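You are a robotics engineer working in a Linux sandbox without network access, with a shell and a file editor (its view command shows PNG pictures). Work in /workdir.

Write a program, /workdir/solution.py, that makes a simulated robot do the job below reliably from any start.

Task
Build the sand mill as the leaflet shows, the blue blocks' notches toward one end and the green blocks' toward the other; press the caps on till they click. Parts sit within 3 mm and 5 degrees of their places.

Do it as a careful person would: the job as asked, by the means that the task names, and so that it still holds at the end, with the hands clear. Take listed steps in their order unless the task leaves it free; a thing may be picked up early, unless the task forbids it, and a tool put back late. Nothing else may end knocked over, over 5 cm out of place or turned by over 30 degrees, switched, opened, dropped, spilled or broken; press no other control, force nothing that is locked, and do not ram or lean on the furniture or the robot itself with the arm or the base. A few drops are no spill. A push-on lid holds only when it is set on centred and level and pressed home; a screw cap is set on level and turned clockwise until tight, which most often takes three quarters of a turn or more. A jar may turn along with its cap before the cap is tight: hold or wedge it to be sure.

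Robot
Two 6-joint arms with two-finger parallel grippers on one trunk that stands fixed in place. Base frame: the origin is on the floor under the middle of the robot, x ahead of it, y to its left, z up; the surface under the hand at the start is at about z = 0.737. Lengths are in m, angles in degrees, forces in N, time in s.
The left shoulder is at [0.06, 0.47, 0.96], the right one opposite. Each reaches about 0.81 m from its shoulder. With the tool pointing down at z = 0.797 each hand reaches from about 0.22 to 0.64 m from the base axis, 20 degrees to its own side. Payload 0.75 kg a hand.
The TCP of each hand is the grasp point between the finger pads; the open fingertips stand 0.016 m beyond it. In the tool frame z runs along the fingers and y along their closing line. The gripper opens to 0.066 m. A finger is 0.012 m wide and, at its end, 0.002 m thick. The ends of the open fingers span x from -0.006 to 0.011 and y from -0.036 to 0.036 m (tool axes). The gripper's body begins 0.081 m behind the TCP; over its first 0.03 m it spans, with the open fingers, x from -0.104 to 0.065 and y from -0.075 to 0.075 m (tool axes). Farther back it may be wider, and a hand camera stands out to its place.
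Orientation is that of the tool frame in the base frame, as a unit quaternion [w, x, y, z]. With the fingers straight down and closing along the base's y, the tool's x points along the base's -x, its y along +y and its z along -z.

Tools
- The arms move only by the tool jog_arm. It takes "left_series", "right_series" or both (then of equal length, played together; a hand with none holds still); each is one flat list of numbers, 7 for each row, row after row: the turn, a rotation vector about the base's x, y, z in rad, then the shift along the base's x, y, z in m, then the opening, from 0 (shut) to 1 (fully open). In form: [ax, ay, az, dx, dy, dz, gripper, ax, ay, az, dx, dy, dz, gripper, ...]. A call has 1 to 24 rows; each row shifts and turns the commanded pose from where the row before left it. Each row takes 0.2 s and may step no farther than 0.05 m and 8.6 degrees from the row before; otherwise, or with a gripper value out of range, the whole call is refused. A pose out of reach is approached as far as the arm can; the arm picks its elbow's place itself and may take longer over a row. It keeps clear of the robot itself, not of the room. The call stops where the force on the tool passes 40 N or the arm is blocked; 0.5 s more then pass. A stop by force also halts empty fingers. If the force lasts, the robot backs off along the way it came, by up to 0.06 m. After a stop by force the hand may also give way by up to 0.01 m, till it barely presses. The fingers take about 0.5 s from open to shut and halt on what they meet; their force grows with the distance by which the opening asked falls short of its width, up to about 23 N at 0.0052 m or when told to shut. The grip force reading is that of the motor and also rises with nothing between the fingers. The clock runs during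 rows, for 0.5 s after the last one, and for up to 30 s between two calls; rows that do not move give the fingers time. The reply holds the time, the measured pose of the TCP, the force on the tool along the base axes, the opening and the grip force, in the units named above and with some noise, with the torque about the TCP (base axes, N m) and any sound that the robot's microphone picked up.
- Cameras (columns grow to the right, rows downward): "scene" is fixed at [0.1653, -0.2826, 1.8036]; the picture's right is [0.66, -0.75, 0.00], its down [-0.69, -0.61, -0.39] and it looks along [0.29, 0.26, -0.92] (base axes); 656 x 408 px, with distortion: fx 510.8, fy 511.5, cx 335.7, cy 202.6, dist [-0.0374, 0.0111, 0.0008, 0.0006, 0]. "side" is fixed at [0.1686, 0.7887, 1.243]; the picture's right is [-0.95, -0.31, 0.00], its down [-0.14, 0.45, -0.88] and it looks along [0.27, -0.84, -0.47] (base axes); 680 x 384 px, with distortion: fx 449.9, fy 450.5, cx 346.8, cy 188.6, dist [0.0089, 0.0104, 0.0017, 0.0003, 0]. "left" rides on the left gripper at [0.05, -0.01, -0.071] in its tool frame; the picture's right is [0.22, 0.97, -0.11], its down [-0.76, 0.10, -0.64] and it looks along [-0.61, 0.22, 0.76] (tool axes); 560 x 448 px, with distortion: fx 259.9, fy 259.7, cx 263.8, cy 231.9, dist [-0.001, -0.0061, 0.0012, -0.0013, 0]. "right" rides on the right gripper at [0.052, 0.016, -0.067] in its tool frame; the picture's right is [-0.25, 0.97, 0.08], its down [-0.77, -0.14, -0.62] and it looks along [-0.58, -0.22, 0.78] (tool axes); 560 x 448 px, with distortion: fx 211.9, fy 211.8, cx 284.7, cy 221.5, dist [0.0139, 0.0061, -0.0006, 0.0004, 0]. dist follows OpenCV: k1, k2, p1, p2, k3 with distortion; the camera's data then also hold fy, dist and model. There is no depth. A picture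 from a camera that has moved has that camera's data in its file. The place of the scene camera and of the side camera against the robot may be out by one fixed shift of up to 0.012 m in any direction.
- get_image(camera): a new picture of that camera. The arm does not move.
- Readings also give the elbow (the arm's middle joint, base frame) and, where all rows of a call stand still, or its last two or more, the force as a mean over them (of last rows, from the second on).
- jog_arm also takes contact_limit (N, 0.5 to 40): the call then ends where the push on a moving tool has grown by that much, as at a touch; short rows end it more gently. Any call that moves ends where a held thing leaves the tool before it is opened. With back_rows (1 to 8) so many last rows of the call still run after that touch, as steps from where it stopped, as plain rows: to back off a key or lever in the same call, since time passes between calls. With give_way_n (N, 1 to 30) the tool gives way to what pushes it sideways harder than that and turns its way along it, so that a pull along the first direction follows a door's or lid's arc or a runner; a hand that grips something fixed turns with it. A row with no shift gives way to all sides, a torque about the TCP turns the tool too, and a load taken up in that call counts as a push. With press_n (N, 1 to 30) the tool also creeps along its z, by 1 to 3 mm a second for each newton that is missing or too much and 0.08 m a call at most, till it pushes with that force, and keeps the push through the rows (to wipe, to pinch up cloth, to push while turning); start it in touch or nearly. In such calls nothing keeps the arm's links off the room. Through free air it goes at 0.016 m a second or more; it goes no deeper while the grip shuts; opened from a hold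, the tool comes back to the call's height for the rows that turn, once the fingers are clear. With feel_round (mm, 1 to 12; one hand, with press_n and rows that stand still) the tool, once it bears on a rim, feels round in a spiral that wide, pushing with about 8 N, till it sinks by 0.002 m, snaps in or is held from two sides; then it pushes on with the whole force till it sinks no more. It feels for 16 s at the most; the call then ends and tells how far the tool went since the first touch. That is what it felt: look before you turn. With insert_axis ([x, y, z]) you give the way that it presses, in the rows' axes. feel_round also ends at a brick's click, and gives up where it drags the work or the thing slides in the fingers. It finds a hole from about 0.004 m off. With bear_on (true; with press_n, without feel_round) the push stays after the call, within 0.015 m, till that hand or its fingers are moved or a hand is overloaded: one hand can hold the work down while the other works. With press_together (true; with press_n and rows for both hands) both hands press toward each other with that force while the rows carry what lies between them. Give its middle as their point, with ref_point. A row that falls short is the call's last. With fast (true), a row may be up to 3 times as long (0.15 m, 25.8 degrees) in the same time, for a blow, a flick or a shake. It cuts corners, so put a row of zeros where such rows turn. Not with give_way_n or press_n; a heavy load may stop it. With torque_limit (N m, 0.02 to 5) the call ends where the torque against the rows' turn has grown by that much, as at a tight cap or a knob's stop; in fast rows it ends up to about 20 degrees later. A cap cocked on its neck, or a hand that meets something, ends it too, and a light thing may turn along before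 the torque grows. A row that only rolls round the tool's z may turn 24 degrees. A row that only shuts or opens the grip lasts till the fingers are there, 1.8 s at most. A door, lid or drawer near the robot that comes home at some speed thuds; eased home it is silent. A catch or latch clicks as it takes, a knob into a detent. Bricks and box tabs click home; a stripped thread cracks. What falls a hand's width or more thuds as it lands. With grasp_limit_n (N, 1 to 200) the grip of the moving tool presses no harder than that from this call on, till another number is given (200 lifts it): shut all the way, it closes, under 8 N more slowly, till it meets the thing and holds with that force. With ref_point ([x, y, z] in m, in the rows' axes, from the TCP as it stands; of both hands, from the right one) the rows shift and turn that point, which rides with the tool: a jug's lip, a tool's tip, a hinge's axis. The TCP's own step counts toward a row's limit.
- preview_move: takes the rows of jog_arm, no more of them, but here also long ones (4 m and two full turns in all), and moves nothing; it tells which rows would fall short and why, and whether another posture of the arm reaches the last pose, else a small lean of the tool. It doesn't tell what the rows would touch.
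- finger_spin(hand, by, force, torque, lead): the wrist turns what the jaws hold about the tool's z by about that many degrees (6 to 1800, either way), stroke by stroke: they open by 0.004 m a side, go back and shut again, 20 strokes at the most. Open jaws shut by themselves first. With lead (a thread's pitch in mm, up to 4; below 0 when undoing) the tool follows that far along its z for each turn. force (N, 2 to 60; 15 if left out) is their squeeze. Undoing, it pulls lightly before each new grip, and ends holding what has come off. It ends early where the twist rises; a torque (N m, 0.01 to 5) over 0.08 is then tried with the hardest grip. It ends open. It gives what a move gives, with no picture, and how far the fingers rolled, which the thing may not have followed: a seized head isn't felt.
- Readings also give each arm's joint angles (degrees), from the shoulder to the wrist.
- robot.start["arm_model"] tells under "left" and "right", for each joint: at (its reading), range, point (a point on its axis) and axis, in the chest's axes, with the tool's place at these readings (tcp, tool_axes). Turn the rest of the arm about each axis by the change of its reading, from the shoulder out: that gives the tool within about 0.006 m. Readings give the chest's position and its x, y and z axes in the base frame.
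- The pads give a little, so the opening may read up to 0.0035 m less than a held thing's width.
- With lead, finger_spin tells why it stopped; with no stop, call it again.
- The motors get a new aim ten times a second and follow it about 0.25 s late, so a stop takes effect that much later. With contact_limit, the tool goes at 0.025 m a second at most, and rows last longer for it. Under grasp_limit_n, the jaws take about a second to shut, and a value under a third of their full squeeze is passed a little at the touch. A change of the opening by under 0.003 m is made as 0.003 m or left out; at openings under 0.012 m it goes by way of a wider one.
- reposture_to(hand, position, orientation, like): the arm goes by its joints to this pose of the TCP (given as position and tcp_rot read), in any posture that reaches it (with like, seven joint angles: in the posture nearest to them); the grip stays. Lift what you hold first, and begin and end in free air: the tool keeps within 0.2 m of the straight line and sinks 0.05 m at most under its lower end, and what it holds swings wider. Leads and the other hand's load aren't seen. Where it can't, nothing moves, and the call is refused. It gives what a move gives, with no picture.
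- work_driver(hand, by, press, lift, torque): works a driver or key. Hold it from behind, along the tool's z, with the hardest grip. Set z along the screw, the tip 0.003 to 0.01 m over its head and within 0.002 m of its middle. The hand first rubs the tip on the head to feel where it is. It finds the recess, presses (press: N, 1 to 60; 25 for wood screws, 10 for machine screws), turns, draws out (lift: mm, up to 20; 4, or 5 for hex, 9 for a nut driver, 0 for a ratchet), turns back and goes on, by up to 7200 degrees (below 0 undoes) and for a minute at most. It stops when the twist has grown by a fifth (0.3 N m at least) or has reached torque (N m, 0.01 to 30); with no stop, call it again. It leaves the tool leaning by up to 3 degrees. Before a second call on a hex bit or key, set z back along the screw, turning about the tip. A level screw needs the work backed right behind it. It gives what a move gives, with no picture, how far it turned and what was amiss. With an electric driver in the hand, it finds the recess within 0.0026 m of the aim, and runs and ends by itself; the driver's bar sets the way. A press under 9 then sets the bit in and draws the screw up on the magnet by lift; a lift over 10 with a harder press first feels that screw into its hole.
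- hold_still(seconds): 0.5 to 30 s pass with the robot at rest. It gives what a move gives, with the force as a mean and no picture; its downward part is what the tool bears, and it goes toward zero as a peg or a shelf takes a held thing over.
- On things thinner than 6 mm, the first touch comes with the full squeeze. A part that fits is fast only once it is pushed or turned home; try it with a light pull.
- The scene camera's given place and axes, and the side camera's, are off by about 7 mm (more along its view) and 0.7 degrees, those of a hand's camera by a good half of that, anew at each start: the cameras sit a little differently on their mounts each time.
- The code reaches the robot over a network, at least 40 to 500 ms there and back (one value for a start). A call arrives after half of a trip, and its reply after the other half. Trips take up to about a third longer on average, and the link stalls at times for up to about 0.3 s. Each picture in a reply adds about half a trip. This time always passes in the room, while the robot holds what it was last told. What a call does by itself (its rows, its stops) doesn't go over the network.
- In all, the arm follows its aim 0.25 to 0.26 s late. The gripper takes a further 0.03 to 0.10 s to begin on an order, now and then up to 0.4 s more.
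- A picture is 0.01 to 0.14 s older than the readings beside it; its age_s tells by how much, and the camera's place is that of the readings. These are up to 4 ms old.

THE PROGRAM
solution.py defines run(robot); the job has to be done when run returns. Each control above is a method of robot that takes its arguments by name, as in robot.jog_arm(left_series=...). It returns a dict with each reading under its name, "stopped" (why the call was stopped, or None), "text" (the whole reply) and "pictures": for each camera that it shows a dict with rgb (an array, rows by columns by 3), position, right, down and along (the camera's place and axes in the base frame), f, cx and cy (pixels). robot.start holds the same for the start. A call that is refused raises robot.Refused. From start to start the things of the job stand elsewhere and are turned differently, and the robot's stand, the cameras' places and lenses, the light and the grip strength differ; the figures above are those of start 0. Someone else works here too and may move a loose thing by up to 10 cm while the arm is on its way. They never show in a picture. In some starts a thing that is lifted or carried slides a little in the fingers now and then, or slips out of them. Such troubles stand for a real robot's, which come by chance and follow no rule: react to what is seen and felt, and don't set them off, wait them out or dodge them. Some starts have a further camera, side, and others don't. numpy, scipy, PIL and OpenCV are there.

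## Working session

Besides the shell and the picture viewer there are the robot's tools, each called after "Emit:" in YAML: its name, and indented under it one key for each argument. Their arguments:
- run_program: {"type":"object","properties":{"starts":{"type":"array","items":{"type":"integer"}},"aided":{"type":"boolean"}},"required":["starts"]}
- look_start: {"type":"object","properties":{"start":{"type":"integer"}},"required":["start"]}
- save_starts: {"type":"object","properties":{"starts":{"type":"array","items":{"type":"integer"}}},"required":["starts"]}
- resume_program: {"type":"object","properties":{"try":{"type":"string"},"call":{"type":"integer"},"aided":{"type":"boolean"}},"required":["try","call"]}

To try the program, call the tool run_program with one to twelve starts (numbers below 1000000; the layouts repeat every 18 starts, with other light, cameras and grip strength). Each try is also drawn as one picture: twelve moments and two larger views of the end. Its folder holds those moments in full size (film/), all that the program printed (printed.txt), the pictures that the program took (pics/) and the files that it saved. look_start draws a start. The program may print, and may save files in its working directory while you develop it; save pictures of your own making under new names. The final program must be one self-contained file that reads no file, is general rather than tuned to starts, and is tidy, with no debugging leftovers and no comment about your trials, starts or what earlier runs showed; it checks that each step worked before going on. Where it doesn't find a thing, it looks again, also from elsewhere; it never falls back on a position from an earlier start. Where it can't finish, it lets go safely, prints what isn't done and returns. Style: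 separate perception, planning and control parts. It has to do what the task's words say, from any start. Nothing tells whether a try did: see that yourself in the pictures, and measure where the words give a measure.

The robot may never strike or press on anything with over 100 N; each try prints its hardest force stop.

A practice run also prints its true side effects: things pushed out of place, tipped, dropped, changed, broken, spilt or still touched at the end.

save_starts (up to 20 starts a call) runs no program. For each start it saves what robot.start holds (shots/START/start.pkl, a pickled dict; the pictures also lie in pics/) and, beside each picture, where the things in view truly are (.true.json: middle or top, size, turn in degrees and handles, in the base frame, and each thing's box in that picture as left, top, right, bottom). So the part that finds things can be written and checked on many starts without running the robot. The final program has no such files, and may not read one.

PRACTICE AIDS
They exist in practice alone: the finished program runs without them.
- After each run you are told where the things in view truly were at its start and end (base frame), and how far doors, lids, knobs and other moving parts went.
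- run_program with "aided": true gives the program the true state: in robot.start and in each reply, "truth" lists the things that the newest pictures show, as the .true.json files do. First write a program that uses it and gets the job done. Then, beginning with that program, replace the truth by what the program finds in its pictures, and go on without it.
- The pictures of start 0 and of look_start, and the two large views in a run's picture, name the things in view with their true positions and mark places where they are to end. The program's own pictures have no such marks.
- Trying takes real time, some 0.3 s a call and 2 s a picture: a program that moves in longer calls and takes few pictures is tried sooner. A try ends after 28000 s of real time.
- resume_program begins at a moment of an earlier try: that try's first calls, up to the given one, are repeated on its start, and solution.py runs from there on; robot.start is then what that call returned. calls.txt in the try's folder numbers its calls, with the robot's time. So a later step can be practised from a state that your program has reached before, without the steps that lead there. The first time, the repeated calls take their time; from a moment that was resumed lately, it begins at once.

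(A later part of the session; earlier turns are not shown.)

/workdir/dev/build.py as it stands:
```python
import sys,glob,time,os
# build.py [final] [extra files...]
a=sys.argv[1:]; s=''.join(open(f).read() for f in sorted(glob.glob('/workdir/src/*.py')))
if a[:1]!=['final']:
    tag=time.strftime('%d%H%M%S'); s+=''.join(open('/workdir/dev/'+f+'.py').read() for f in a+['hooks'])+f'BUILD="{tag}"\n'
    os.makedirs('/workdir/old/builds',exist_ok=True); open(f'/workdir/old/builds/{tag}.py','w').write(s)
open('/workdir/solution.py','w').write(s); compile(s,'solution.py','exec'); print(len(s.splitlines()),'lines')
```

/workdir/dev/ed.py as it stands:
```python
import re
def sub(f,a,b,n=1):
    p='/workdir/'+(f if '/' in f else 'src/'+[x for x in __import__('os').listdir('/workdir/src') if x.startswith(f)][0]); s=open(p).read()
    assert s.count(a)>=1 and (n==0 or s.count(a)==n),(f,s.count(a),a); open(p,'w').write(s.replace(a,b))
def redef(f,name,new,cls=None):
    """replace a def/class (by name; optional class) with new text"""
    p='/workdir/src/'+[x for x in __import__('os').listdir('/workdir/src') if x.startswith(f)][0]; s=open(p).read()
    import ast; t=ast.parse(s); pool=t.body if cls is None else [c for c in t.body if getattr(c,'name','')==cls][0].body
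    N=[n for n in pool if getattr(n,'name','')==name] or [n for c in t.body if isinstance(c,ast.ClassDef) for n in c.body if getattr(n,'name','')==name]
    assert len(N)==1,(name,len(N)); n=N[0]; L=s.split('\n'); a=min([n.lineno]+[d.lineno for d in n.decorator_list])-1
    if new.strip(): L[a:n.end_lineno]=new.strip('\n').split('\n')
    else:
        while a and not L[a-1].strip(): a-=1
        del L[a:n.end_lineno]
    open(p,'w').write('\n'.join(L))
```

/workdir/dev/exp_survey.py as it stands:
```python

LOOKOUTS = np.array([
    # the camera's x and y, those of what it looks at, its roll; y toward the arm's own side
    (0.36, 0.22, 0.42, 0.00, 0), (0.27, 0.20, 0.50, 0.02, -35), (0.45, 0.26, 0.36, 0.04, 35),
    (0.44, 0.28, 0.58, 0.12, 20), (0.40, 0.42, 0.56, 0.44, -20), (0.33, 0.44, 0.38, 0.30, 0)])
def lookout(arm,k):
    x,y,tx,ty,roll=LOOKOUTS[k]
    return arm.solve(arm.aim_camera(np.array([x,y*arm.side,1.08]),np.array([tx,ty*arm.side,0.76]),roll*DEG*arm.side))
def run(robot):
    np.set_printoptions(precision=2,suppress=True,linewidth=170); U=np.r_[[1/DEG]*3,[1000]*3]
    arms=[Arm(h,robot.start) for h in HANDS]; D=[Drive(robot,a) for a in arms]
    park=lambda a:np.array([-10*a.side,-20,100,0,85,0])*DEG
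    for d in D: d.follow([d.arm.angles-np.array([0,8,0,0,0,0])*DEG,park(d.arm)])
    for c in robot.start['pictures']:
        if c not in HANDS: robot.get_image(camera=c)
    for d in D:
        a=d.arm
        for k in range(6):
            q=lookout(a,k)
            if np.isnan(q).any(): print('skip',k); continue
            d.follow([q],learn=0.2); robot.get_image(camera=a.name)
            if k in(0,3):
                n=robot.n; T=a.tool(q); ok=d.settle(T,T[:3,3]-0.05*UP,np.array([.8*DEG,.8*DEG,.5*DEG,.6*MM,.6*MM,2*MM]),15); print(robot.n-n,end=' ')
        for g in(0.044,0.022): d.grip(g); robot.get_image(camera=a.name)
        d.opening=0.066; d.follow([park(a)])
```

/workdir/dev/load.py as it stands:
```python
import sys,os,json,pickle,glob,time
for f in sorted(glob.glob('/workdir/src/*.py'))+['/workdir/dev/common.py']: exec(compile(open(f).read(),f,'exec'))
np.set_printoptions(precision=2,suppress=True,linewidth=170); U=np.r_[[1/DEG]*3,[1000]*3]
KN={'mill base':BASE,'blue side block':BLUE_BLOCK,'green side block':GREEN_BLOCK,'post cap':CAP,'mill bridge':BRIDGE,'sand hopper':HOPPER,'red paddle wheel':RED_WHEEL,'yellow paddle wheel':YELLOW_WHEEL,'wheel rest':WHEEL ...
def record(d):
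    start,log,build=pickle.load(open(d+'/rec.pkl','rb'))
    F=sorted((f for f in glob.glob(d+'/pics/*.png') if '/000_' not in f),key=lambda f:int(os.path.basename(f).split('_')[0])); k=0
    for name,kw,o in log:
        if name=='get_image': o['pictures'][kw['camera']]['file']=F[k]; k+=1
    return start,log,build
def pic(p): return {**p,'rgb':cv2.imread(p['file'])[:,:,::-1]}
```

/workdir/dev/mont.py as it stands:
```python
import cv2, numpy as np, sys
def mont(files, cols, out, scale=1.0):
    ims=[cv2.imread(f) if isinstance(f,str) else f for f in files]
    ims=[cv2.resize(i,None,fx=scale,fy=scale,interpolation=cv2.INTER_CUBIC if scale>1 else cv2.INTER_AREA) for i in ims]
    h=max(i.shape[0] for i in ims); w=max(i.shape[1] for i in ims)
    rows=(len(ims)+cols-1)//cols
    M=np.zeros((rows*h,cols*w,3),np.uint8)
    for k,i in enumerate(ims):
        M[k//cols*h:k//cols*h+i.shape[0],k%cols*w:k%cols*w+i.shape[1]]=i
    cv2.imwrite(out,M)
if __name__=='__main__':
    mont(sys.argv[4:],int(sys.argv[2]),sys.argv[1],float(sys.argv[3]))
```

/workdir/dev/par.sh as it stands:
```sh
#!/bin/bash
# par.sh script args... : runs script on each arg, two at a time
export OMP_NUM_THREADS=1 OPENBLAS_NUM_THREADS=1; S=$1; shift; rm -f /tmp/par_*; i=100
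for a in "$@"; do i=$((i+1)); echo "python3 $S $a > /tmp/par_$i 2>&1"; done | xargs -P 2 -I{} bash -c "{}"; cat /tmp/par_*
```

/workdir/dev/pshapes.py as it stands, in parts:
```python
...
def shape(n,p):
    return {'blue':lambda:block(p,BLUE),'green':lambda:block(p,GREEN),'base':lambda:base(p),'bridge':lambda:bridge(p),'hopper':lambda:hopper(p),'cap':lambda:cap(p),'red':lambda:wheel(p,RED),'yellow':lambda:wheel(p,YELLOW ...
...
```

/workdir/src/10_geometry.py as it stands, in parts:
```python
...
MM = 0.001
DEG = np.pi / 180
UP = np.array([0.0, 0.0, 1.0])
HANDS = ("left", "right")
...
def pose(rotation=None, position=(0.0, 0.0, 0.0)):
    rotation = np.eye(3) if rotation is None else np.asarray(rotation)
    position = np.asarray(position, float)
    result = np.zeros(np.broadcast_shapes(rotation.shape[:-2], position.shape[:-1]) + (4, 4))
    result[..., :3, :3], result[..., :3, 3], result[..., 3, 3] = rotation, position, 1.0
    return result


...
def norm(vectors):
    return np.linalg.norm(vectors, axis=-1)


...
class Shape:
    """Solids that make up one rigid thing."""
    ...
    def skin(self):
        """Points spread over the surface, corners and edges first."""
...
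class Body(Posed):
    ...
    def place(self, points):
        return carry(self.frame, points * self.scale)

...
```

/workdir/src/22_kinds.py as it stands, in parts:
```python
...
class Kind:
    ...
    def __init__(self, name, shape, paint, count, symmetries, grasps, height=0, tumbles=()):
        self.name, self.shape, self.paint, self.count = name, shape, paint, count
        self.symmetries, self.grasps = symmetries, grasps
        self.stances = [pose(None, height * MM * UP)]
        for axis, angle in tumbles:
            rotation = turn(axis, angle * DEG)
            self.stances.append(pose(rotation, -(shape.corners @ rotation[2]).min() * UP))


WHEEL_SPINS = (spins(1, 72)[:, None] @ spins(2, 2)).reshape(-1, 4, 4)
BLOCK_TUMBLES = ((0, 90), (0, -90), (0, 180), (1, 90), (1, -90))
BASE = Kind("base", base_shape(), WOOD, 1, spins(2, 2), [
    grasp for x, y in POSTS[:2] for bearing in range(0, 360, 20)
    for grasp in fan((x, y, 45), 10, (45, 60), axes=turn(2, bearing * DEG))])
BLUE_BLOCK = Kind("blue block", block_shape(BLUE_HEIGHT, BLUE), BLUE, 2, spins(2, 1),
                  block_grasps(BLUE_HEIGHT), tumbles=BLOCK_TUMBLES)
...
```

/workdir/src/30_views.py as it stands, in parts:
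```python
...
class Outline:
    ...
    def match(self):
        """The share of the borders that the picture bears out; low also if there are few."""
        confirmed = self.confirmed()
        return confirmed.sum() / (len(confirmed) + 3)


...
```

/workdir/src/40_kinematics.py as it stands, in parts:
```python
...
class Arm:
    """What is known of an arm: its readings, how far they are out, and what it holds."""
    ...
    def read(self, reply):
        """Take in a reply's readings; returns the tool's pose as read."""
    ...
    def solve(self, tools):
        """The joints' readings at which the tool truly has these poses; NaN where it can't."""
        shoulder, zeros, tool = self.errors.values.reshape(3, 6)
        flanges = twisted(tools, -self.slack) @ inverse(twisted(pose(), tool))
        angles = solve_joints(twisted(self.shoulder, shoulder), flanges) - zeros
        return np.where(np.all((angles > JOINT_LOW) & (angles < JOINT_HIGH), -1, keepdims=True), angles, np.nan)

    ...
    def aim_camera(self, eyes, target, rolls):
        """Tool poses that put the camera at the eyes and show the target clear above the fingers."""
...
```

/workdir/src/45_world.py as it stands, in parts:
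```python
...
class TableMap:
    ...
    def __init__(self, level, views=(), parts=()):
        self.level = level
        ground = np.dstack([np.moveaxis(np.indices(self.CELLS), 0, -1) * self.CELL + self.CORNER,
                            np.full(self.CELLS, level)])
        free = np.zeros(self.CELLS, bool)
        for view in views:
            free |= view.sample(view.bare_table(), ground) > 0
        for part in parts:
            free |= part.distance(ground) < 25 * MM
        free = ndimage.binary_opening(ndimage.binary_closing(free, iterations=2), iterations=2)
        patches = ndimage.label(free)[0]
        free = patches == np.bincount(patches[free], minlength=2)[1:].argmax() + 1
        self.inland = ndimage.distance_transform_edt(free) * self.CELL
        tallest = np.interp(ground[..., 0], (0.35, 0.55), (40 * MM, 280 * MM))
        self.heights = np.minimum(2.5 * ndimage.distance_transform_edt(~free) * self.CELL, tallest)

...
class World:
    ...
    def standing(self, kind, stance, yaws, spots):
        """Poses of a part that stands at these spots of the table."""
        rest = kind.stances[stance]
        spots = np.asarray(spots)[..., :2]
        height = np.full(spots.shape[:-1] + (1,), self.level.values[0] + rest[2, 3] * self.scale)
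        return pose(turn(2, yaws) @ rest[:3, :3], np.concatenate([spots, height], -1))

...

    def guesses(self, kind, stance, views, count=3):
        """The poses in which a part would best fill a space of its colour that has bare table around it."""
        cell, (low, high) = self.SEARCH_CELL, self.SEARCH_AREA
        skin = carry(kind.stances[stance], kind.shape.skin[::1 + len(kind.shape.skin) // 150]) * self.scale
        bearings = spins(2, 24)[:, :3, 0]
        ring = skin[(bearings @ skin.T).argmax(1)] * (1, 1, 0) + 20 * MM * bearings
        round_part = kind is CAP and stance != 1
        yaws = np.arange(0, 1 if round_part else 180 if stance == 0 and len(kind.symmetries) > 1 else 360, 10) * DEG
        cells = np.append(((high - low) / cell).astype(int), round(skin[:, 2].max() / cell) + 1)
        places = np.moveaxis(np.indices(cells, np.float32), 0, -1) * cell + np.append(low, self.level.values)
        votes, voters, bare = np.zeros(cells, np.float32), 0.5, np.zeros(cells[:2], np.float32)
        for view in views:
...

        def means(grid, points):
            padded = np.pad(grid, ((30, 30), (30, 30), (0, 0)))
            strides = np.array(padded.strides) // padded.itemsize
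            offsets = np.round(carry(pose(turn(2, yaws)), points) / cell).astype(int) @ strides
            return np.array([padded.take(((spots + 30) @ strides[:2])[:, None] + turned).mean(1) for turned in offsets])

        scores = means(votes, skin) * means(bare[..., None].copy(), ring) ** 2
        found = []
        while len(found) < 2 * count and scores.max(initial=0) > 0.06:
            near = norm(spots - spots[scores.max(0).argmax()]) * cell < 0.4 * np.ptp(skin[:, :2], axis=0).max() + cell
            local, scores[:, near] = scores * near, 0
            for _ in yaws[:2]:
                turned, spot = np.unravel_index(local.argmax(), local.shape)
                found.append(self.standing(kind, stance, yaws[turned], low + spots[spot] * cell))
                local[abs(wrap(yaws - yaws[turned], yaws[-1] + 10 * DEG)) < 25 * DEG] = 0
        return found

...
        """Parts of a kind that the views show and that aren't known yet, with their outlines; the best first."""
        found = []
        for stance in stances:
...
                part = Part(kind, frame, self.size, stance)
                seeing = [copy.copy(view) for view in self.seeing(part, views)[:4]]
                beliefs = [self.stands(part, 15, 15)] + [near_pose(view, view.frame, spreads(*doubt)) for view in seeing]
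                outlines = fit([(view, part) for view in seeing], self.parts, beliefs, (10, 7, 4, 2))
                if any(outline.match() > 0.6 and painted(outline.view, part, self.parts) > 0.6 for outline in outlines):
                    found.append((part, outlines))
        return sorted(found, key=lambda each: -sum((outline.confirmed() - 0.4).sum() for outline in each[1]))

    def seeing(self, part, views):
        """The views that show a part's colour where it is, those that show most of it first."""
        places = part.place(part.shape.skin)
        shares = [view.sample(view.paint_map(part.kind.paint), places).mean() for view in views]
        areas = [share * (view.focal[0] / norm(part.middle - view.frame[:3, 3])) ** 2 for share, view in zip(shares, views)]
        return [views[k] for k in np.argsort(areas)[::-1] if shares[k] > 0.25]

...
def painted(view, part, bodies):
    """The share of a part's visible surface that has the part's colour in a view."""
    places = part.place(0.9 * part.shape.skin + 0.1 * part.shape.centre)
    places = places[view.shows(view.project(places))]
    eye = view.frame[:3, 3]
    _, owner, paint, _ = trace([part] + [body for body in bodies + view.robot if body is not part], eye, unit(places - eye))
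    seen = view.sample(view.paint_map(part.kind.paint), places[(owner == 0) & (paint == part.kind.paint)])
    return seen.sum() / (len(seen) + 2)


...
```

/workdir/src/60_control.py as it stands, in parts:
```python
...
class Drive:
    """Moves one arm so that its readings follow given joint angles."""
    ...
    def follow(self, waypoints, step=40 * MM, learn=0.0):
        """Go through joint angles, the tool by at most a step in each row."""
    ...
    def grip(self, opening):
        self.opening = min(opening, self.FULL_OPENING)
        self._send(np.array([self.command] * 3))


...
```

View /workdir/out/a.png

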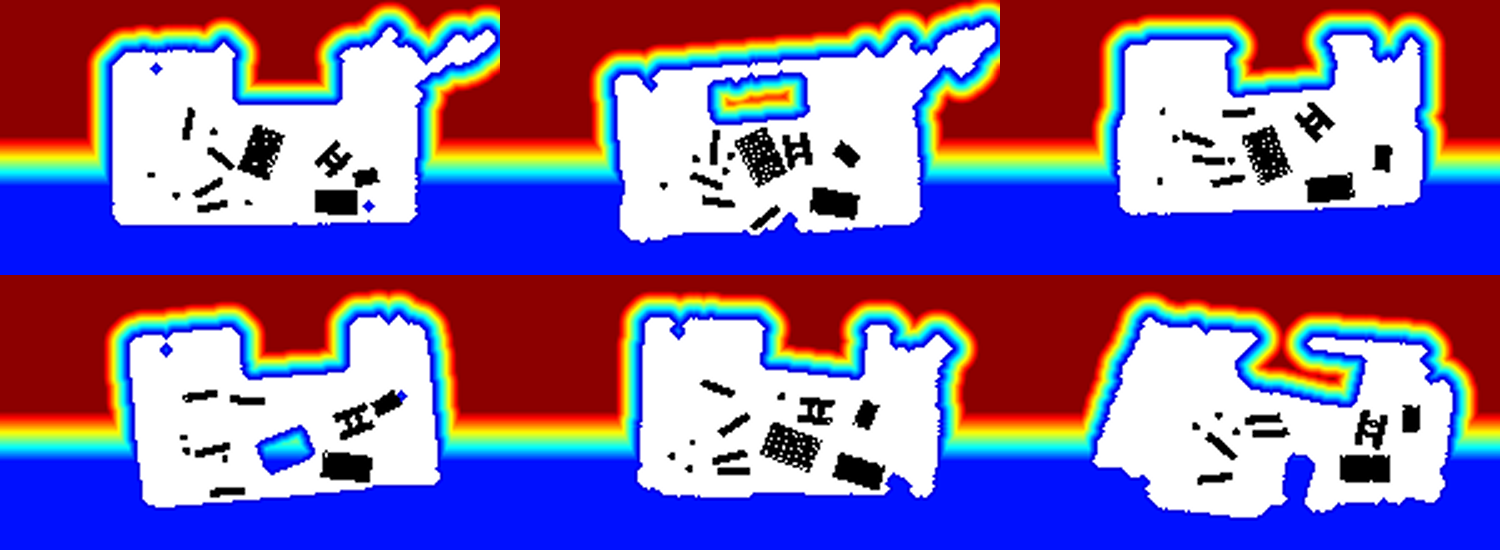

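```bash
cd /workdir && export OMP_NUM_THREADS=1 OPENBLAS_NUM_THREADS=1; cat > /tmp/e.py <<'E'
exec(open('/workdir/dev/ed.py').read())
sub('22','''            self.stances.append(pose(rotation, -(shape.corners @ rotation[2]).min() * UP))
''','''            self.stances.append(pose(rotation, -(shape.corners @ rotation[2]).min() * UP))

    @functools.cached_property
    def coat(self):
        """Some points just under the surface where that has the part's own colour."""
        coloured = Shape([solid for solid in self.shape.solids if solid.paint == self.paint])
        points = np.argwhere(abs(coloured.field + 2 * MM) <= 1.01 * MM) * coloured.CELL + coloured.low - coloured.RANGE
        return np.random.default_rng(0).permutation(points)[:200]
''')
sub('45','kind.shape.skin[::1 + len(kind.shape.skin) // 150]','kind.coat')
sub('45','''        places = part.place(part.shape.skin)
        shares''','''        places = part.place(part.kind.coat)
        shares''')
sub('45','part.place(0.9 * part.shape.skin + 0.1 * part.shape.centre)','part.place(part.kind.coat)')
sub('45','''        self.inland =''','''        far_things = ndimage.binary_opening(~free & (ground[..., 0] > 0.5), iterations=3)
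        free &= ~np.logical_or.accumulate(far_things, 0)
        self.inland =''')
sub('45','''        found = []
        while len(found) < 2 * count and scores.max(initial=0) > 0.06:
''','''        for _ in range(count):
            if scores.max(initial=0) < 0.03:
                return
''')
sub('45','found.append(self.standing(kind, stance, yaws[turned], low + spots[spot] * cell))','yield self.standing(kind, stance, yaws[turned], low + spots[spot] * cell)')
sub('45','views, count=3)','views, count=5)')
sub('45','''            for frame in self.guesses(kind, stance, views):
''','''            for frame in self.guesses(kind, stance, views):
                if any(norm(frame[:3, 3] - part.frame[:3, 3]) > 80 * MM and outlines[0].match() > 0.75 for part, outlines in found):
                    break
''')
open('/workdir/dev/exp_survey.py','w').write('''
LOOKOUTS = np.array([
    # the camera's x and y, those of what it looks at, its roll; y toward the arm's own side
    (0.27, 0.20, 0.50, 0.02, -35), (0.36, 0.22, 0.42, 0.00, 0), (0.45, 0.26, 0.36, 0.04, 35), (0.33, 0.44, 0.38, 0.22, 0),
    (0.27, 0.36, 0.45, 0.25, 70), (0.27, 0.57, 0.38, 0.59, 120), (0.36, 0.65, 0.62, 0.42, 140)])
def lookout(arm,k):
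    x,y,tx,ty,roll=LOOKOUTS[k]
    return arm.solve(arm.aim_camera(np.array([x,y*arm.side,1.1]),np.array([tx,ty*arm.side,0.76]),roll*DEG*arm.side))
def run(robot):
    arms=[Arm(h,robot.start) for h in HANDS]; D=[Drive(robot,a) for a in arms]
    park=lambda a:np.array([-10*a.side,-20,100,0,85,0])*DEG
    for d in D: d.follow([d.arm.angles-np.array([0,8,0,0,0,0])*DEG,park(d.arm)])
    for c in robot.start['pictures']:
        if c not in HANDS: robot.get_image(camera=c)
    for d in D:
        a=d.arm
        for k in range(7):
            q=lookout(a,k)
            if np.isnan(q).any(): print('skip',k); continue
            d.follow([q],learn=0.2); robot.get_image(camera=a.name)
        for g in(0.044,0.022): d.grip(g); robot.get_image(camera=a.name)
        d.opening=0.066; d.follow([park(a)])
''')
E
python3 /tmp/e.py; dev/par.sh dev/t_survey.py runs/011_* | grep -v slack; python3 dev/build.py exp_survey
```

```text
Traceback (most recent call last):
  File "/workdir/dev/t_survey.py", line 14, in <module>
    t1=time.time(); W.register(V); t2=time.time(); W.calibrate(V)
                    ~~~~~~~~~~^^^
  File "/workdir/src/45_world.py", line 185, in register
    sights = {view: found[0] for view in views if (found := self.candidates(BASE, [view], doubt=(4, 15)))}
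                                                            ~~~~~~~~~~~~~~~^^^^^^^^^^^^^^^^^^^^^^^^^^^^^
  File "/workdir/src/45_world.py", line 151, in candidates
    for frame in self.guesses(kind, stance, views):
                 ~~~~~~~~~~~~^^^^^^^^^^^^^^^^^^^^^
  File "/workdir/src/45_world.py", line 145, in guesses
    return found
           ^^^^^
NameError: name 'found' is not defined. Did you mean: 'round'?
Traceback (most recent call last):
  File "/workdir/dev/t_survey.py", line 14, in <module>
    t1=time.time(); W.register(V); t2=time.time(); W.calibrate(V)
                    ~~~~~~~~~~^^^
  File "/workdir/src/45_world.py", line 185, in register
    sights = {view: found[0] for view in views if (found := self.candidates(BASE, [view], doubt=(4, 15)))}
                                                            ~~~~~~~~~~~~~~~^^^^^^^^^^^^^^^^^^^^^^^^^^^^^
  File "/workdir/src/45_world.py", line 151, in candidates
    for frame in self.guesses(kind, stance, views):
                 ~~~~~~~~~~~~^^^^^^^^^^^^^^^^^^^^^
  File "/workdir/src/45_world.py", line 145, in guesses
    return found
           ^^^^^
NameError: name 'found' is not defined. Did you mean: 'round'?
Traceback (most recent call last):
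  File "/workdir/dev/t_survey.py", line 14, in <module>
    t1=time.time(); W.register(V); t2=time.time(); W.calibrate(V)
                    ~~~~~~~~~~^^^
  File "/workdir/src/45_world.py", line 185, in register
    sights = {view: found[0] for view in views if (found := self.candidates(BASE, [view], doubt=(4, 15)))}
                                                            ~~~~~~~~~~~~~~~^^^^^^^^^^^^^^^^^^^^^^^^^^^^^
  File "/workdir/src/45_world.py", line 151, in candidates
    for frame in self.guesses(kind, stance, views):
                 ~~~~~~~~~~~~^^^^^^^^^^^^^^^^^^^^^
  File "/workdir/src/45_world.py", line 145, in guesses
    return found
           ^^^^^
NameError: name 'found' is not defined. Did you mean: 'round'?
Traceback (most recent call last):
  File "/workdir/dev/t_survey.py", line 14, in <module>
    t1=time.time(); W.register(V); t2=time.time(); W.calibrate(V)
                    ~~~~~~~~~~^^^
  File "/workdir/src/45_world.py", line 185, in register
    sights = {view: found[0] for view in views if (found := self.candidates(BASE, [view], doubt=(4, 15)))}
                                                            ~~~~~~~~~~~~~~~^^^^^^^^^^^^^^^^^^^^^^^^^^^^^
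  File "/workdir/src/45_world.py", line 151, in candidates
    for frame in self.guesses(kind, stance, views):
                 ~~~~~~~~~~~~^^^^^^^^^^^^^^^^^^^^^
  File "/workdir/src/45_world.py", line 145, in guesses
    return found
           ^^^^^
NameError: name 'found' is not defined. Did you mean: 'round'?
Traceback (most recent call last):
  File "/workdir/dev/t_survey.py", line 14, in <module>
    t1=time.time(); W.register(V); t2=time.time(); W.calibrate(V)
                    ~~~~~~~~~~^^^
  File "/workdir/src/45_world.py", line 185, in register
    sights = {view: found[0] for view in views if (found := self.candidates(BASE, [view], doubt=(4, 15)))}
                                                            ~~~~~~~~~~~~~~~^^^^^^^^^^^^^^^^^^^^^^^^^^^^^
  File "/workdir/src/45_world.py", line 151, in candidates
    for frame in self.guesses(kind, stance, views):
                 ~~~~~~~~~~~~^^^^^^^^^^^^^^^^^^^^^
  File "/workdir/src/45_world.py", line 145, in guesses
    return found
           ^^^^^
NameError: name 'found' is not defined. Did you mean: 'round'?
Traceback (most recent call last):
  File "/workdir/dev/t_survey.py", line 14, in <module>
    t1=time.time(); W.register(V); t2=time.time(); W.calibrate(V)
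                    ~~~~~~~~~~^^^
  File "/workdir/src/45_world.py", line 185, in register
    sights = {view: found[0] for view in views if (found := self.candidates(BASE, [view], doubt=(4, 15)))}
                                                            ~~~~~~~~~~~~~~~^^^^^^^^^^^^^^^^^^^^^^^^^^^^^
  File "/workdir/src/45_world.py", line 151, in candidates
    for frame in self.guesses(kind, stance, views):
                 ~~~~~~~~~~~~^^^^^^^^^^^^^^^^^^^^^
  File "/workdir/src/45_world.py", line 145, in guesses
    return found
           ^^^^^
NameError: name 'found' is not defined. Did you mean: 'round'?
1241 lines
```

```bash
cd /workdir && sed -i '145d' src/45_world.py && sed -n 140,148p src/45_world.py && python3 dev/build.py exp_survey && dev/par.sh dev/t_survey.py runs/011_* | grep -v slack | tail -30
```

```text
            local, scores[:, near] = scores * near, 0
            for _ in yaws[:2]:
                turned, spot = np.unravel_index(local.argmax(), local.shape)
                yield self.standing(kind, stance, yaws[turned], low + spots[spot] * cell)
                local[abs(wrap(yaws - yaws[turned], yaws[-1] + 10 * DEG)) < 25 * DEG] = 0

    def candidates(self, kind, views, stances=(0,), doubt=(0.3, 1.5)):
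        """Parts of a kind that the views show and that aren't known yet, with their outlines; the best first."""
        found = []
1240 lines
1 t [ 0.37  7.34 11.19  1.26] scale 0.9227 0.9243 z [-4.31] 12
MISSING red paddle wheel [0.289, -0.307, 0.794]
MISSING yellow paddle wheel [0.286, -0.395, 0.794]
  gauge [-2.16 -0.16  1.44  3.21] max res 0.7 yaw [ 0.2 -0.2 -0.4  0.6 -0.3  0.   0.   0.   0.   0.   0.4  0.2]
10 t [ 0.39  5.86 10.77  1.48] scale 0.9777 0.9818 z [-0.79] 12
MISSING red paddle wheel [0.289, -0.295, 0.797]
MISSING yellow paddle wheel [0.273, -0.388, 0.797]
  gauge [ 0.59  0.17 -1.87  0.36] max res 0.5 yaw [ 0.4 -0.2  0.4  0.3 -0.6  0.2  0.   0.   0.   0.  -0.2 -0.1]
13 t [ 0.35  5.82 10.53  1.37] scale 0.9749 0.9837 z [2.75] 12
MISSING red paddle wheel [0.333, -0.28, 0.782]
MISSING yellow paddle wheel [0.345, -0.374, 0.782]
  gauge [ 5.12  0.43 -7.84 -3.67] max res 0.7 yaw [-0.2 -0.  -0.9 -0.8 -1.  -0.6  0.   0.   0.   0.  -0.  -1. ]
14 t [ 0.35  6.24 14.31  1.19] scale 1.0406 1.0451 z [-0.78] 12
MISSING red paddle wheel [0.33, -0.34, 0.79]
MISSING yellow paddle wheel [0.318, -0.44, 0.79]
  gauge [ 5.42  2.17 -7.63 -1.75] max res 5.0 yaw [-0.5 -0.3 -0.2  0.   0.4 -0.7  0.   0.   0.   0.  58.  -0.1]
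5 t [ 0.33  5.94 10.33  1.19] scale 1.008 1.0125 z [-0.93] 12
MISSING red paddle wheel [0.325, -0.398, 0.791]
MISSING yellow paddle wheel [0.298, -0.491, 0.791]
  gauge [-0.91  1.89 -8.04 -0.07] max res 0.6 yaw [-0.2 -0.  -0.9 -0.8 -0.4  0.1  0.   0.   0.   0.  -0.5 -0.9]
9 t [ 0.36  6.4  13.44  0.79] scale 1.0515 1.0604 z [-6.46] 10
MISSING mill base [0.293, -0.219, 0.85]
MISSING post cap [0.383, 0.295, 0.758]
MISSING red paddle wheel [0.314, -0.42, 0.803]
MISSING yellow paddle wheel [0.312, -0.521, 0.803]
  gauge [ 6.22 -4.21 11.81  0.09] max res 1.5 yaw [ 0.6  0.3  0.6  0.1  0.3  0.   0.   0.   0.7 -0.2]
```

Emit:
run_program:
  starts: [20,21,22,24,27,29,32,35]
  aided: true

```text
start 20: the program ran to its end; ended at 95 s after 50 calls; force stops 0; side effects: none; picture: runs/012_start20/film.png
truly, at the start (base frame, m): mill base middle [0.504, -0.17, 0.838], turned -11.0 degrees; blue side block middle [0.254, 0.027, 0.772], turned -88.0 degrees; blue side block middle [0.467, 0.001, 0.772], turned 173.0 degrees; green side block middle [0.548, 0.114, 0.785], turned -144.0 degrees; green side block middle [0.428, 0.146, 0.785], turned 3.0 degrees; red paddle wheel middle [0.329, -0.296, 0.797], turned 90.0 degrees; yellow paddle wheel middle [0.329, -0.386, 0.797], turned 90.0 degrees; mill bridge middle [0.519, -0.359, 0.765], turned -136.0 degrees; sand hopper middle [0.562, -0.5, 0.774], turned 132.0 degrees; post cap middle [0.462, 0.362, 0.757], turned -2.0 degrees; post cap middle [0.443, 0.221, 0.757], turned 24.0 degrees; post cap middle [0.306, 0.289, 0.757], turned 5.0 degrees; post cap middle [0.261, 0.131, 0.757], turned -125.0 degrees; wheel rest middle [0.329, -0.338, 0.775], turned -90.0 degrees
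truly, at the end (base frame, m): mill base middle [0.504, -0.17, 0.838], turned -11.0 degrees; blue side block middle [0.254, 0.027, 0.772], turned -88.0 degrees; blue side block middle [0.467, 0.001, 0.772], turned 173.0 degrees; green side block middle [0.548, 0.114, 0.785], turned -144.0 degrees; green side block middle [0.428, 0.146, 0.785], turned 3.0 degrees; red paddle wheel middle [0.329, -0.296, 0.797], turned 90.0 degrees; yellow paddle wheel middle [0.329, -0.386, 0.797], turned 90.0 degrees; mill bridge middle [0.519, -0.359, 0.765], turned -136.0 degrees; sand hopper middle [0.562, -0.5, 0.774], turned 132.0 degrees; post cap middle [0.462, 0.362, 0.757], turned -2.0 degrees; post cap middle [0.443, 0.221, 0.757], turned 24.0 degrees; post cap middle [0.306, 0.289, 0.757], turned 5.0 degrees; post cap middle [0.261, 0.131, 0.757], turned -125.0 degrees; wheel rest middle [0.329, -0.338, 0.775], turned -90.0 degrees
truly, parts that move: sand pail handle turns from 93 (shut) to -93 (open) degrees: 93 at the start, 93 to 93 on the way, 93 at the end
cpu 1 pics 20

start 21: the program ran to its end; ended at 112 s after 50 calls; force stops 0; side effects: none; picture: runs/012_start21/film.png
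truly, at the start (base frame, m): mill base middle [0.394, -0.065, 0.84], turned 97.0 degrees; blue side block middle [0.309, 0.228, 0.77], turned -57.0 degrees; blue side block middle [0.393, 0.169, 0.77], turned 86.0 degrees; green side block middle [0.437, 0.218, 0.783], turned -86.0 degrees; green side block middle [0.53, 0.075, 0.783], turned -86.0 degrees; red paddle wheel middle [0.335, -0.259, 0.796], turned 95.0 degrees; yellow paddle wheel middle [0.344, -0.356, 0.796], turned 95.0 degrees; mill bridge middle [0.559, -0.313, 0.761], turned 9.0 degrees; sand hopper middle [0.563, -0.52, 0.772], turned 113.0 degrees; post cap middle [0.34, 0.495, 0.753], turned 133.0 degrees; post cap middle [0.495, 0.286, 0.753], turned 97.0 degrees; post cap middle [0.318, 0.096, 0.753], turned -173.0 degrees; post cap middle [0.556, 0.155, 0.753], turned 151.0 degrees; wheel rest middle [0.339, -0.305, 0.773], turned -85.0 degrees; leaflet middle [0.733, 0.012, 0.869], turned -83.0 degrees
truly, at the end (base frame, m): mill base middle [0.394, -0.065, 0.84], turned 97.0 degrees; blue side block middle [0.309, 0.228, 0.77], turned -57.0 degrees; blue side block middle [0.393, 0.169, 0.77], turned 86.0 degrees; green side block middle [0.437, 0.218, 0.783], turned -86.0 degrees; green side block middle [0.53, 0.075, 0.783], turned -86.0 degrees; red paddle wheel middle [0.335, -0.259, 0.796], turned 95.0 degrees; yellow paddle wheel middle [0.344, -0.356, 0.796], turned 95.0 degrees; mill bridge middle [0.559, -0.313, 0.761], turned 9.0 degrees; sand hopper middle [0.563, -0.52, 0.772], turned 113.0 degrees; post cap middle [0.34, 0.495, 0.753], turned 133.0 degrees; post cap middle [0.495, 0.286, 0.753], turned 97.0 degrees; post cap middle [0.318, 0.096, 0.753], turned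 -173.0 degrees; post cap middle [0.556, 0.155, 0.753], turned 151.0 degrees; wheel rest middle [0.339, -0.305, 0.773], turned -85.0 degrees
truly, parts that move: sand pail handle turns from 93 (shut) to -93 (open) degrees: 93 at the start, 93 to 93 on the way, 93 at the end
cpu 1 pics 20

start 22: the program ran to its end; ended at 90 s after 43 calls; force stops 0; side effects: none; picture: runs/012_start22/film.png
truly, at the start (base frame, m): mill base middle [0.508, -0.058, 0.834], turned -52.0 degrees; blue side block middle [0.619, 0.274, 0.769], turned 157.0 degrees; blue side block middle [0.351, 0.128, 0.769], turned -86.0 degrees; green side block middle [0.458, 0.167, 0.781], turned 83.0 degrees; green side block middle [0.619, 0.174, 0.781], turned -88.0 degrees; red paddle wheel middle [0.452, -0.244, 0.793], turned 89.0 degrees; yellow paddle wheel middle [0.449, -0.333, 0.793], turned 89.0 degrees; mill bridge middle [0.628, -0.306, 0.762], turned 103.0 degrees; sand hopper middle [0.565, -0.479, 0.771], turned -30.0 degrees; post cap middle [0.481, 0.321, 0.754], turned -44.0 degrees; post cap middle [0.56, 0.343, 0.754], turned -119.0 degrees; post cap middle [0.763, 0.303, 0.754], turned -21.0 degrees; post cap middle [0.356, 0.415, 0.754], turned 117.0 degrees; wheel rest middle [0.45, -0.286, 0.772], turned -91.0 degrees
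truly, at the end (base frame, m): mill base middle [0.508, -0.058, 0.834], turned -52.0 degrees; blue side block middle [0.619, 0.274, 0.769], turned 157.0 degrees; blue side block middle [0.351, 0.128, 0.769], turned -86.0 degrees; green side block middle [0.458, 0.167, 0.781], turned 83.0 degrees; green side block middle [0.619, 0.174, 0.781], turned -88.0 degrees; red paddle wheel middle [0.452, -0.244, 0.793], turned 89.0 degrees; yellow paddle wheel middle [0.449, -0.333, 0.793], turned 89.0 degrees; mill bridge middle [0.628, -0.306, 0.762], turned 103.0 degrees; sand hopper middle [0.565, -0.479, 0.771], turned -30.0 degrees; post cap middle [0.481, 0.321, 0.754], turned -44.0 degrees; post cap middle [0.56, 0.343, 0.754], turned -119.0 degrees; post cap middle [0.763, 0.303, 0.754], turned -21.0 degrees; post cap middle [0.356, 0.415, 0.754], turned 117.0 degrees; wheel rest middle [0.45, -0.286, 0.772], turned -91.0 degrees
   ## 43 ['the right forearm leant on something, up to 16 N', 'stopped in row 10 (right hand): the arm was blocked (hand on something outside); the commanded pose is now the measured one']
Traceback (most recent call last):
  File "solution.py", line 1234, in run
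    try: _run(REC)
         ~~~~^^^^^
  File "solution.py", line 1206, in run
    d.follow([q],learn=0.2); robot.get_image(camera=a.name)
    ~~~~~~~~^^^^^^^^^^^^^^^
  File "solution.py", line 1151, in follow
    self._send(np.concatenate([aims, aims[-1:]]) if step > 10 * MM else aims)
    ~~~~~~~~~~^^^^^^^^^^^^^^^^^^^^^^^^^^^^^^^^^^^^^^^^^^^^^^^^^^^^^^^^^^^^^^^
  File "solution.py", line 1133, in _send
    raise Setback(f"the {self.arm.name} arm stopped short: {reply['stopped'] or 'out of reach'}")
<run_path>.Setback: the right arm stopped short: stopped in row 10 (right hand): the arm was blocked (hand on something outside); the commanded pose is now the measured one
cpu 1 pics 17

start 24: the program ran to its end; ended at 95 s after 50 calls; force stops 0; side effects: none; picture: runs/012_start24/film.png
truly, at the start (base frame, m): mill base middle [0.507, -0.17, 0.836], turned -5.0 degrees; blue side block middle [0.311, -0.053, 0.764], turned 86.0 degrees; blue side block middle [0.528, -0.01, 0.764], turned 108.0 degrees; green side block middle [0.387, 0.09, 0.777], turned -100.0 degrees; green side block middle [0.525, 0.181, 0.777], turned 112.0 degrees; red paddle wheel middle [0.321, -0.251, 0.791], turned 90.0 degrees; yellow paddle wheel middle [0.321, -0.35, 0.791], turned 90.0 degrees; mill bridge middle [0.508, -0.338, 0.756], turned -179.0 degrees; sand hopper middle [0.521, -0.462, 0.766], turned -169.0 degrees; post cap middle [0.422, 0.344, 0.746], turned 138.0 degrees; post cap middle [0.55, 0.322, 0.746], turned -163.0 degrees; post cap middle [0.495, 0.323, 0.746], turned -30.0 degrees; post cap middle [0.328, 0.394, 0.746], turned -9.0 degrees; wheel rest middle [0.321, -0.298, 0.767], turned -90.0 degrees
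truly, at the end (base frame, m): mill base middle [0.507, -0.17, 0.836], turned -5.0 degrees; blue side block middle [0.311, -0.053, 0.764], turned 86.0 degrees; blue side block middle [0.528, -0.01, 0.764], turned 108.0 degrees; green side block middle [0.387, 0.09, 0.777], turned -100.0 degrees; green side block middle [0.525, 0.181, 0.777], turned 112.0 degrees; red paddle wheel middle [0.321, -0.251, 0.791], turned 90.0 degrees; yellow paddle wheel middle [0.321, -0.35, 0.791], turned 90.0 degrees; mill bridge middle [0.508, -0.338, 0.756], turned -179.0 degrees; sand hopper middle [0.521, -0.462, 0.766], turned -169.0 degrees; post cap middle [0.422, 0.344, 0.746], turned 138.0 degrees; post cap middle [0.55, 0.322, 0.746], turned -163.0 degrees; post cap middle [0.495, 0.323, 0.746], turned -30.0 degrees; post cap middle [0.328, 0.394, 0.746], turned -9.0 degrees; wheel rest middle [0.321, -0.298, 0.767], turned -90.0 degrees
truly, parts that move: sand pail handle turns from 93 (shut) to -93 (open) degrees: 93 at the start, 93 to 93 on the way, 93 at the end
cpu 1 pics 20

start 27: the program ran to its end; ended at 95 s after 50 calls; force stops 0; side effects: none; picture: runs/012_start27/film.png
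truly, at the start (base frame, m): mill base middle [0.293, -0.219, 0.85], turned 170.0 degrees; blue side block middle [0.514, -0.06, 0.776], turned -85.0 degrees; blue side block middle [0.405, 0.11, 0.776], turned 48.0 degrees; green side block middle [0.454, -0.068, 0.789], turned 94.0 degrees; green side block middle [0.278, 0.136, 0.789], turned 96.0 degrees; red paddle wheel middle [0.314, -0.42, 0.803], turned 89.0 degrees; yellow paddle wheel middle [0.312, -0.521, 0.803], turned 89.0 degrees; mill bridge middle [0.469, -0.491, 0.767], turned 165.0 degrees; sand hopper middle [0.506, -0.65, 0.778], turned 169.0 degrees; post cap middle [0.462, 0.052, 0.758], turned -61.0 degrees; post cap middle [0.486, 0.211, 0.758], turned 97.0 degrees; post cap middle [0.53, 0.121, 0.758], turned 98.0 degrees; post cap middle [0.383, 0.295, 0.758], turned -146.0 degrees; wheel rest middle [0.313, -0.468, 0.779], turned -91.0 degrees; leaflet middle [0.687, -0.228, 0.891], turned -98.0 degrees; sand pail handle middle [0.636, -0.694, 0.872], turned to 93.0 degrees (shut 93.0, open -93.0)
truly, at the end (base frame, m): mill base middle [0.293, -0.219, 0.85], turned 170.0 degrees; blue side block middle [0.514, -0.06, 0.776], turned -85.0 degrees; blue side block middle [0.405, 0.11, 0.776], turned 48.0 degrees; green side block middle [0.454, -0.068, 0.789], turned 94.0 degrees; green side block middle [0.278, 0.136, 0.789], turned 96.0 degrees; red paddle wheel middle [0.314, -0.42, 0.803], turned 89.0 degrees; yellow paddle wheel middle [0.312, -0.521, 0.803], turned 89.0 degrees; mill bridge middle [0.469, -0.491, 0.767], turned 165.0 degrees; sand hopper middle [0.506, -0.65, 0.778], turned 169.0 degrees; post cap middle [0.462, 0.052, 0.758], turned -61.0 degrees; post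 cap middle [0.486, 0.211, 0.758], turned 97.0 degrees; post cap middle [0.53, 0.121, 0.758], turned 98.0 degrees; post cap middle [0.383, 0.295, 0.758], turned -146.0 degrees; wheel rest middle [0.313, -0.468, 0.779], turned -91.0 degrees
truly, parts that move: sand pail handle turns from 93 (shut) to -93 (open) degrees: 93 at the start, 93 to 93 on the way, 93 at the end
cpu 1 pics 20

start 29: the program ran to its end; ended at 103 s after 50 calls; force stops 0; side effects: none; picture: runs/012_start29/film.png
truly, at the start (base frame, m): mill base middle [0.402, -0.168, 0.839], turned 175.0 degrees; blue side block middle [0.562, 0.278, 0.767], turned -137.0 degrees; blue side block middle [0.341, 0.116, 0.767], turned 95.0 degrees; green side block middle [0.259, 0.087, 0.781], turned 102.0 degrees; green side block middle [0.436, 0.028, 0.781], turned 30.0 degrees; red paddle wheel middle [0.322, -0.322, 0.794], turned 102.0 degrees; yellow paddle wheel middle [0.343, -0.419, 0.794], turned 102.0 degrees; mill bridge middle [0.518, -0.37, 0.759], turned -99.0 degrees; sand hopper middle [0.584, -0.596, 0.769], turned -114.0 degrees; post cap middle [0.475, 0.216, 0.75], turned -174.0 degrees; post cap middle [0.567, 0.146, 0.75], turned -5.0 degrees; post cap middle [0.343, 0.336, 0.75], turned -15.0 degrees; post cap middle [0.413, 0.113, 0.75], turned -156.0 degrees; wheel rest middle [0.332, -0.368, 0.77], turned -78.0 degrees; leaflet middle [0.742, -0.192, 0.872], turned -87.0 degrees
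truly, at the end (base frame, m): mill base middle [0.402, -0.168, 0.839], turned 175.0 degrees; blue side block middle [0.562, 0.278, 0.767], turned -137.0 degrees; blue side block middle [0.341, 0.116, 0.767], turned 95.0 degrees; green side block middle [0.259, 0.087, 0.781], turned 102.0 degrees; green side block middle [0.436, 0.028, 0.781], turned 30.0 degrees; red paddle wheel middle [0.322, -0.322, 0.794], turned 102.0 degrees; yellow paddle wheel middle [0.343, -0.419, 0.794], turned 102.0 degrees; mill bridge middle [0.518, -0.37, 0.759], turned -99.0 degrees; sand hopper middle [0.584, -0.596, 0.769], turned -114.0 degrees; post cap middle [0.475, 0.216, 0.75], turned -174.0 degrees; post cap middle [0.567, 0.146, 0.75], turned -5.0 degrees; post cap middle [0.343, 0.336, 0.75], turned -15.0 degrees; post cap middle [0.413, 0.113, 0.75], turned -156.0 degrees; wheel rest middle [0.332, -0.368, 0.77], turned -78.0 degrees
truly, parts that move: sand pail handle turns from 93 (shut) to -93 (open) degrees: 93 at the start, 93 to 93 on the way, 93 at the end
cpu 1 pics 20

start 32: the program ran to its end; ended at 101 s after 50 calls; force stops 0; side effects: none; picture: runs/012_start32/film.png
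truly, at the start (base frame, m): mill base middle [0.391, -0.145, 0.836], turned -69.0 degrees; blue side block middle [0.224, 0.081, 0.763], turned -85.0 degrees; blue side block middle [0.587, 0.006, 0.763], turned -95.0 degrees; green side block middle [0.388, 0.148, 0.776], turned 104.0 degrees; green side block middle [0.607, 0.194, 0.776], turned 99.0 degrees; red paddle wheel middle [0.33, -0.34, 0.79], turned 83.0 degrees; yellow paddle wheel middle [0.318, -0.44, 0.79], turned 83.0 degrees; mill bridge middle [0.507, -0.418, 0.754], turned -68.0 degrees; sand hopper middle [0.596, -0.563, 0.765], turned 35.0 degrees; post cap middle [0.44, 0.259, 0.745], turned -35.0 degrees; post cap middle [0.387, 0.25, 0.745], turned -115.0 degrees; post cap middle [0.354, 0.096, 0.745], turned 38.0 degrees; post cap middle [0.633, 0.304, 0.745], turned -76.0 degrees; wheel rest middle [0.325, -0.387, 0.766], turned -97.0 degrees
truly, at the end (base frame, m): mill base middle [0.391, -0.145, 0.836], turned -69.0 degrees; blue side block middle [0.224, 0.081, 0.763], turned -85.0 degrees; blue side block middle [0.587, 0.006, 0.763], turned -95.0 degrees; green side block middle [0.388, 0.148, 0.776], turned 104.0 degrees; green side block middle [0.607, 0.194, 0.776], turned 99.0 degrees; red paddle wheel middle [0.33, -0.34, 0.79], turned 83.0 degrees; yellow paddle wheel middle [0.318, -0.44, 0.79], turned 83.0 degrees; mill bridge middle [0.507, -0.418, 0.754], turned -68.0 degrees; sand hopper middle [0.596, -0.563, 0.765], turned 35.0 degrees; post cap middle [0.44, 0.259, 0.745], turned -35.0 degrees; post cap middle [0.387, 0.25, 0.745], turned -115.0 degrees; post cap middle [0.354, 0.096, 0.745], turned 38.0 degrees; post cap middle [0.633, 0.304, 0.745], turned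 -76.0 degrees; wheel rest middle [0.325, -0.387, 0.766], turned -97.0 degrees
truly, parts that move: sand pail handle turns from 93 (shut) to -93 (open) degrees: 93 at the start, 93 to 93 on the way, 93 at the end
cpu 1 pics 20

start 35: the program ran to its end; ended at 113 s after 50 calls; force stops 0; side effects: none; picture: runs/012_start35/film.png
truly, at the start (base frame, m): mill base middle [0.498, -0.141, 0.828], turned 39.0 degrees; blue side block middle [0.365, 0.137, 0.763], turned -69.0 degrees; blue side block middle [0.451, 0.269, 0.763], turned 95.0 degrees; green side block middle [0.305, -0.013, 0.775], turned 94.0 degrees; green side block middle [0.46, 0.044, 0.775], turned -115.0 degrees; red paddle wheel middle [0.291, -0.229, 0.787], turned 94.0 degrees; yellow paddle wheel middle [0.297, -0.318, 0.787], turned 95.0 degrees; mill bridge middle [0.42, -0.367, 0.755], turned 91.0 degrees; sand hopper middle [0.449, -0.542, 0.765], turned 162.0 degrees; post cap middle [0.539, 0.084, 0.747], turned -126.0 degrees; post cap middle [0.613, 0.104, 0.747], turned -55.0 degrees; post cap middle [0.349, 0.291, 0.747], turned 110.0 degrees; post cap middle [0.271, 0.306, 0.747], turned 20.0 degrees; wheel rest middle [0.294, -0.271, 0.766], turned -86.0 degrees; leaflet middle [0.748, 0.001, 0.867], turned -90.0 degrees
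truly, at the end (base frame, m): mill base middle [0.498, -0.141, 0.828], turned 39.0 degrees; blue side block middle [0.365, 0.137, 0.763], turned -69.0 degrees; blue side block middle [0.451, 0.269, 0.763], turned 95.0 degrees; green side block middle [0.305, -0.013, 0.775], turned 94.0 degrees; green side block middle [0.46, 0.044, 0.775], turned -115.0 degrees; red paddle wheel middle [0.291, -0.229, 0.787], turned 94.0 degrees; yellow paddle wheel middle [0.297, -0.318, 0.787], turned 95.0 degrees; mill bridge middle [0.42, -0.367, 0.755], turned 91.0 degrees; sand hopper middle [0.449, -0.542, 0.765], turned 162.0 degrees; post cap middle [0.539, 0.084, 0.747], turned -126.0 degrees; post cap middle [0.613, 0.104, 0.747], turned -55.0 degrees; post cap middle [0.349, 0.291, 0.747], turned 110.0 degrees; post cap middle [0.271, 0.306, 0.747], turned 20.0 degrees; wheel rest middle [0.294, -0.271, 0.766], turned -86.0 degrees
truly, parts that move: sand pail handle turns from 93 (shut) to -93 (open) degrees: 93 at the start, 93 to 93 on the way, 93 at the end
cpu 1 pics 20
```

```bash
cd /workdir && ls runs/012_start22/film runs/012_start22/pics | grep png | tr '\n' ' '; python3 dev/mont.py out/a.png 2 1 runs/012_start22/pics/006_scene.png runs/012_start22/pics/007_side.png $(ls runs/012_start22/film/*.png | tail -4)
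```

```text
00_0s.png 01_8s.png 02_15s.png 03_23s.png 04_29s.png 05_41s.png 06_47s.png 07_58s.png 08_66s.png 09_73s.png 10_87s.png 11_90s.png 000_left.png 000_right.png 000_scene.png 000_side.png 006_scene.png 007_side.png 009_left.png 012_left.png 014_left.png 017_left.png 019_left.png 022_left.png 028_left.png 030_left.png 033_left.png 039_right.png 041_right.png 044_right.png 046_right.png 049_right.png 051_right.png 
```

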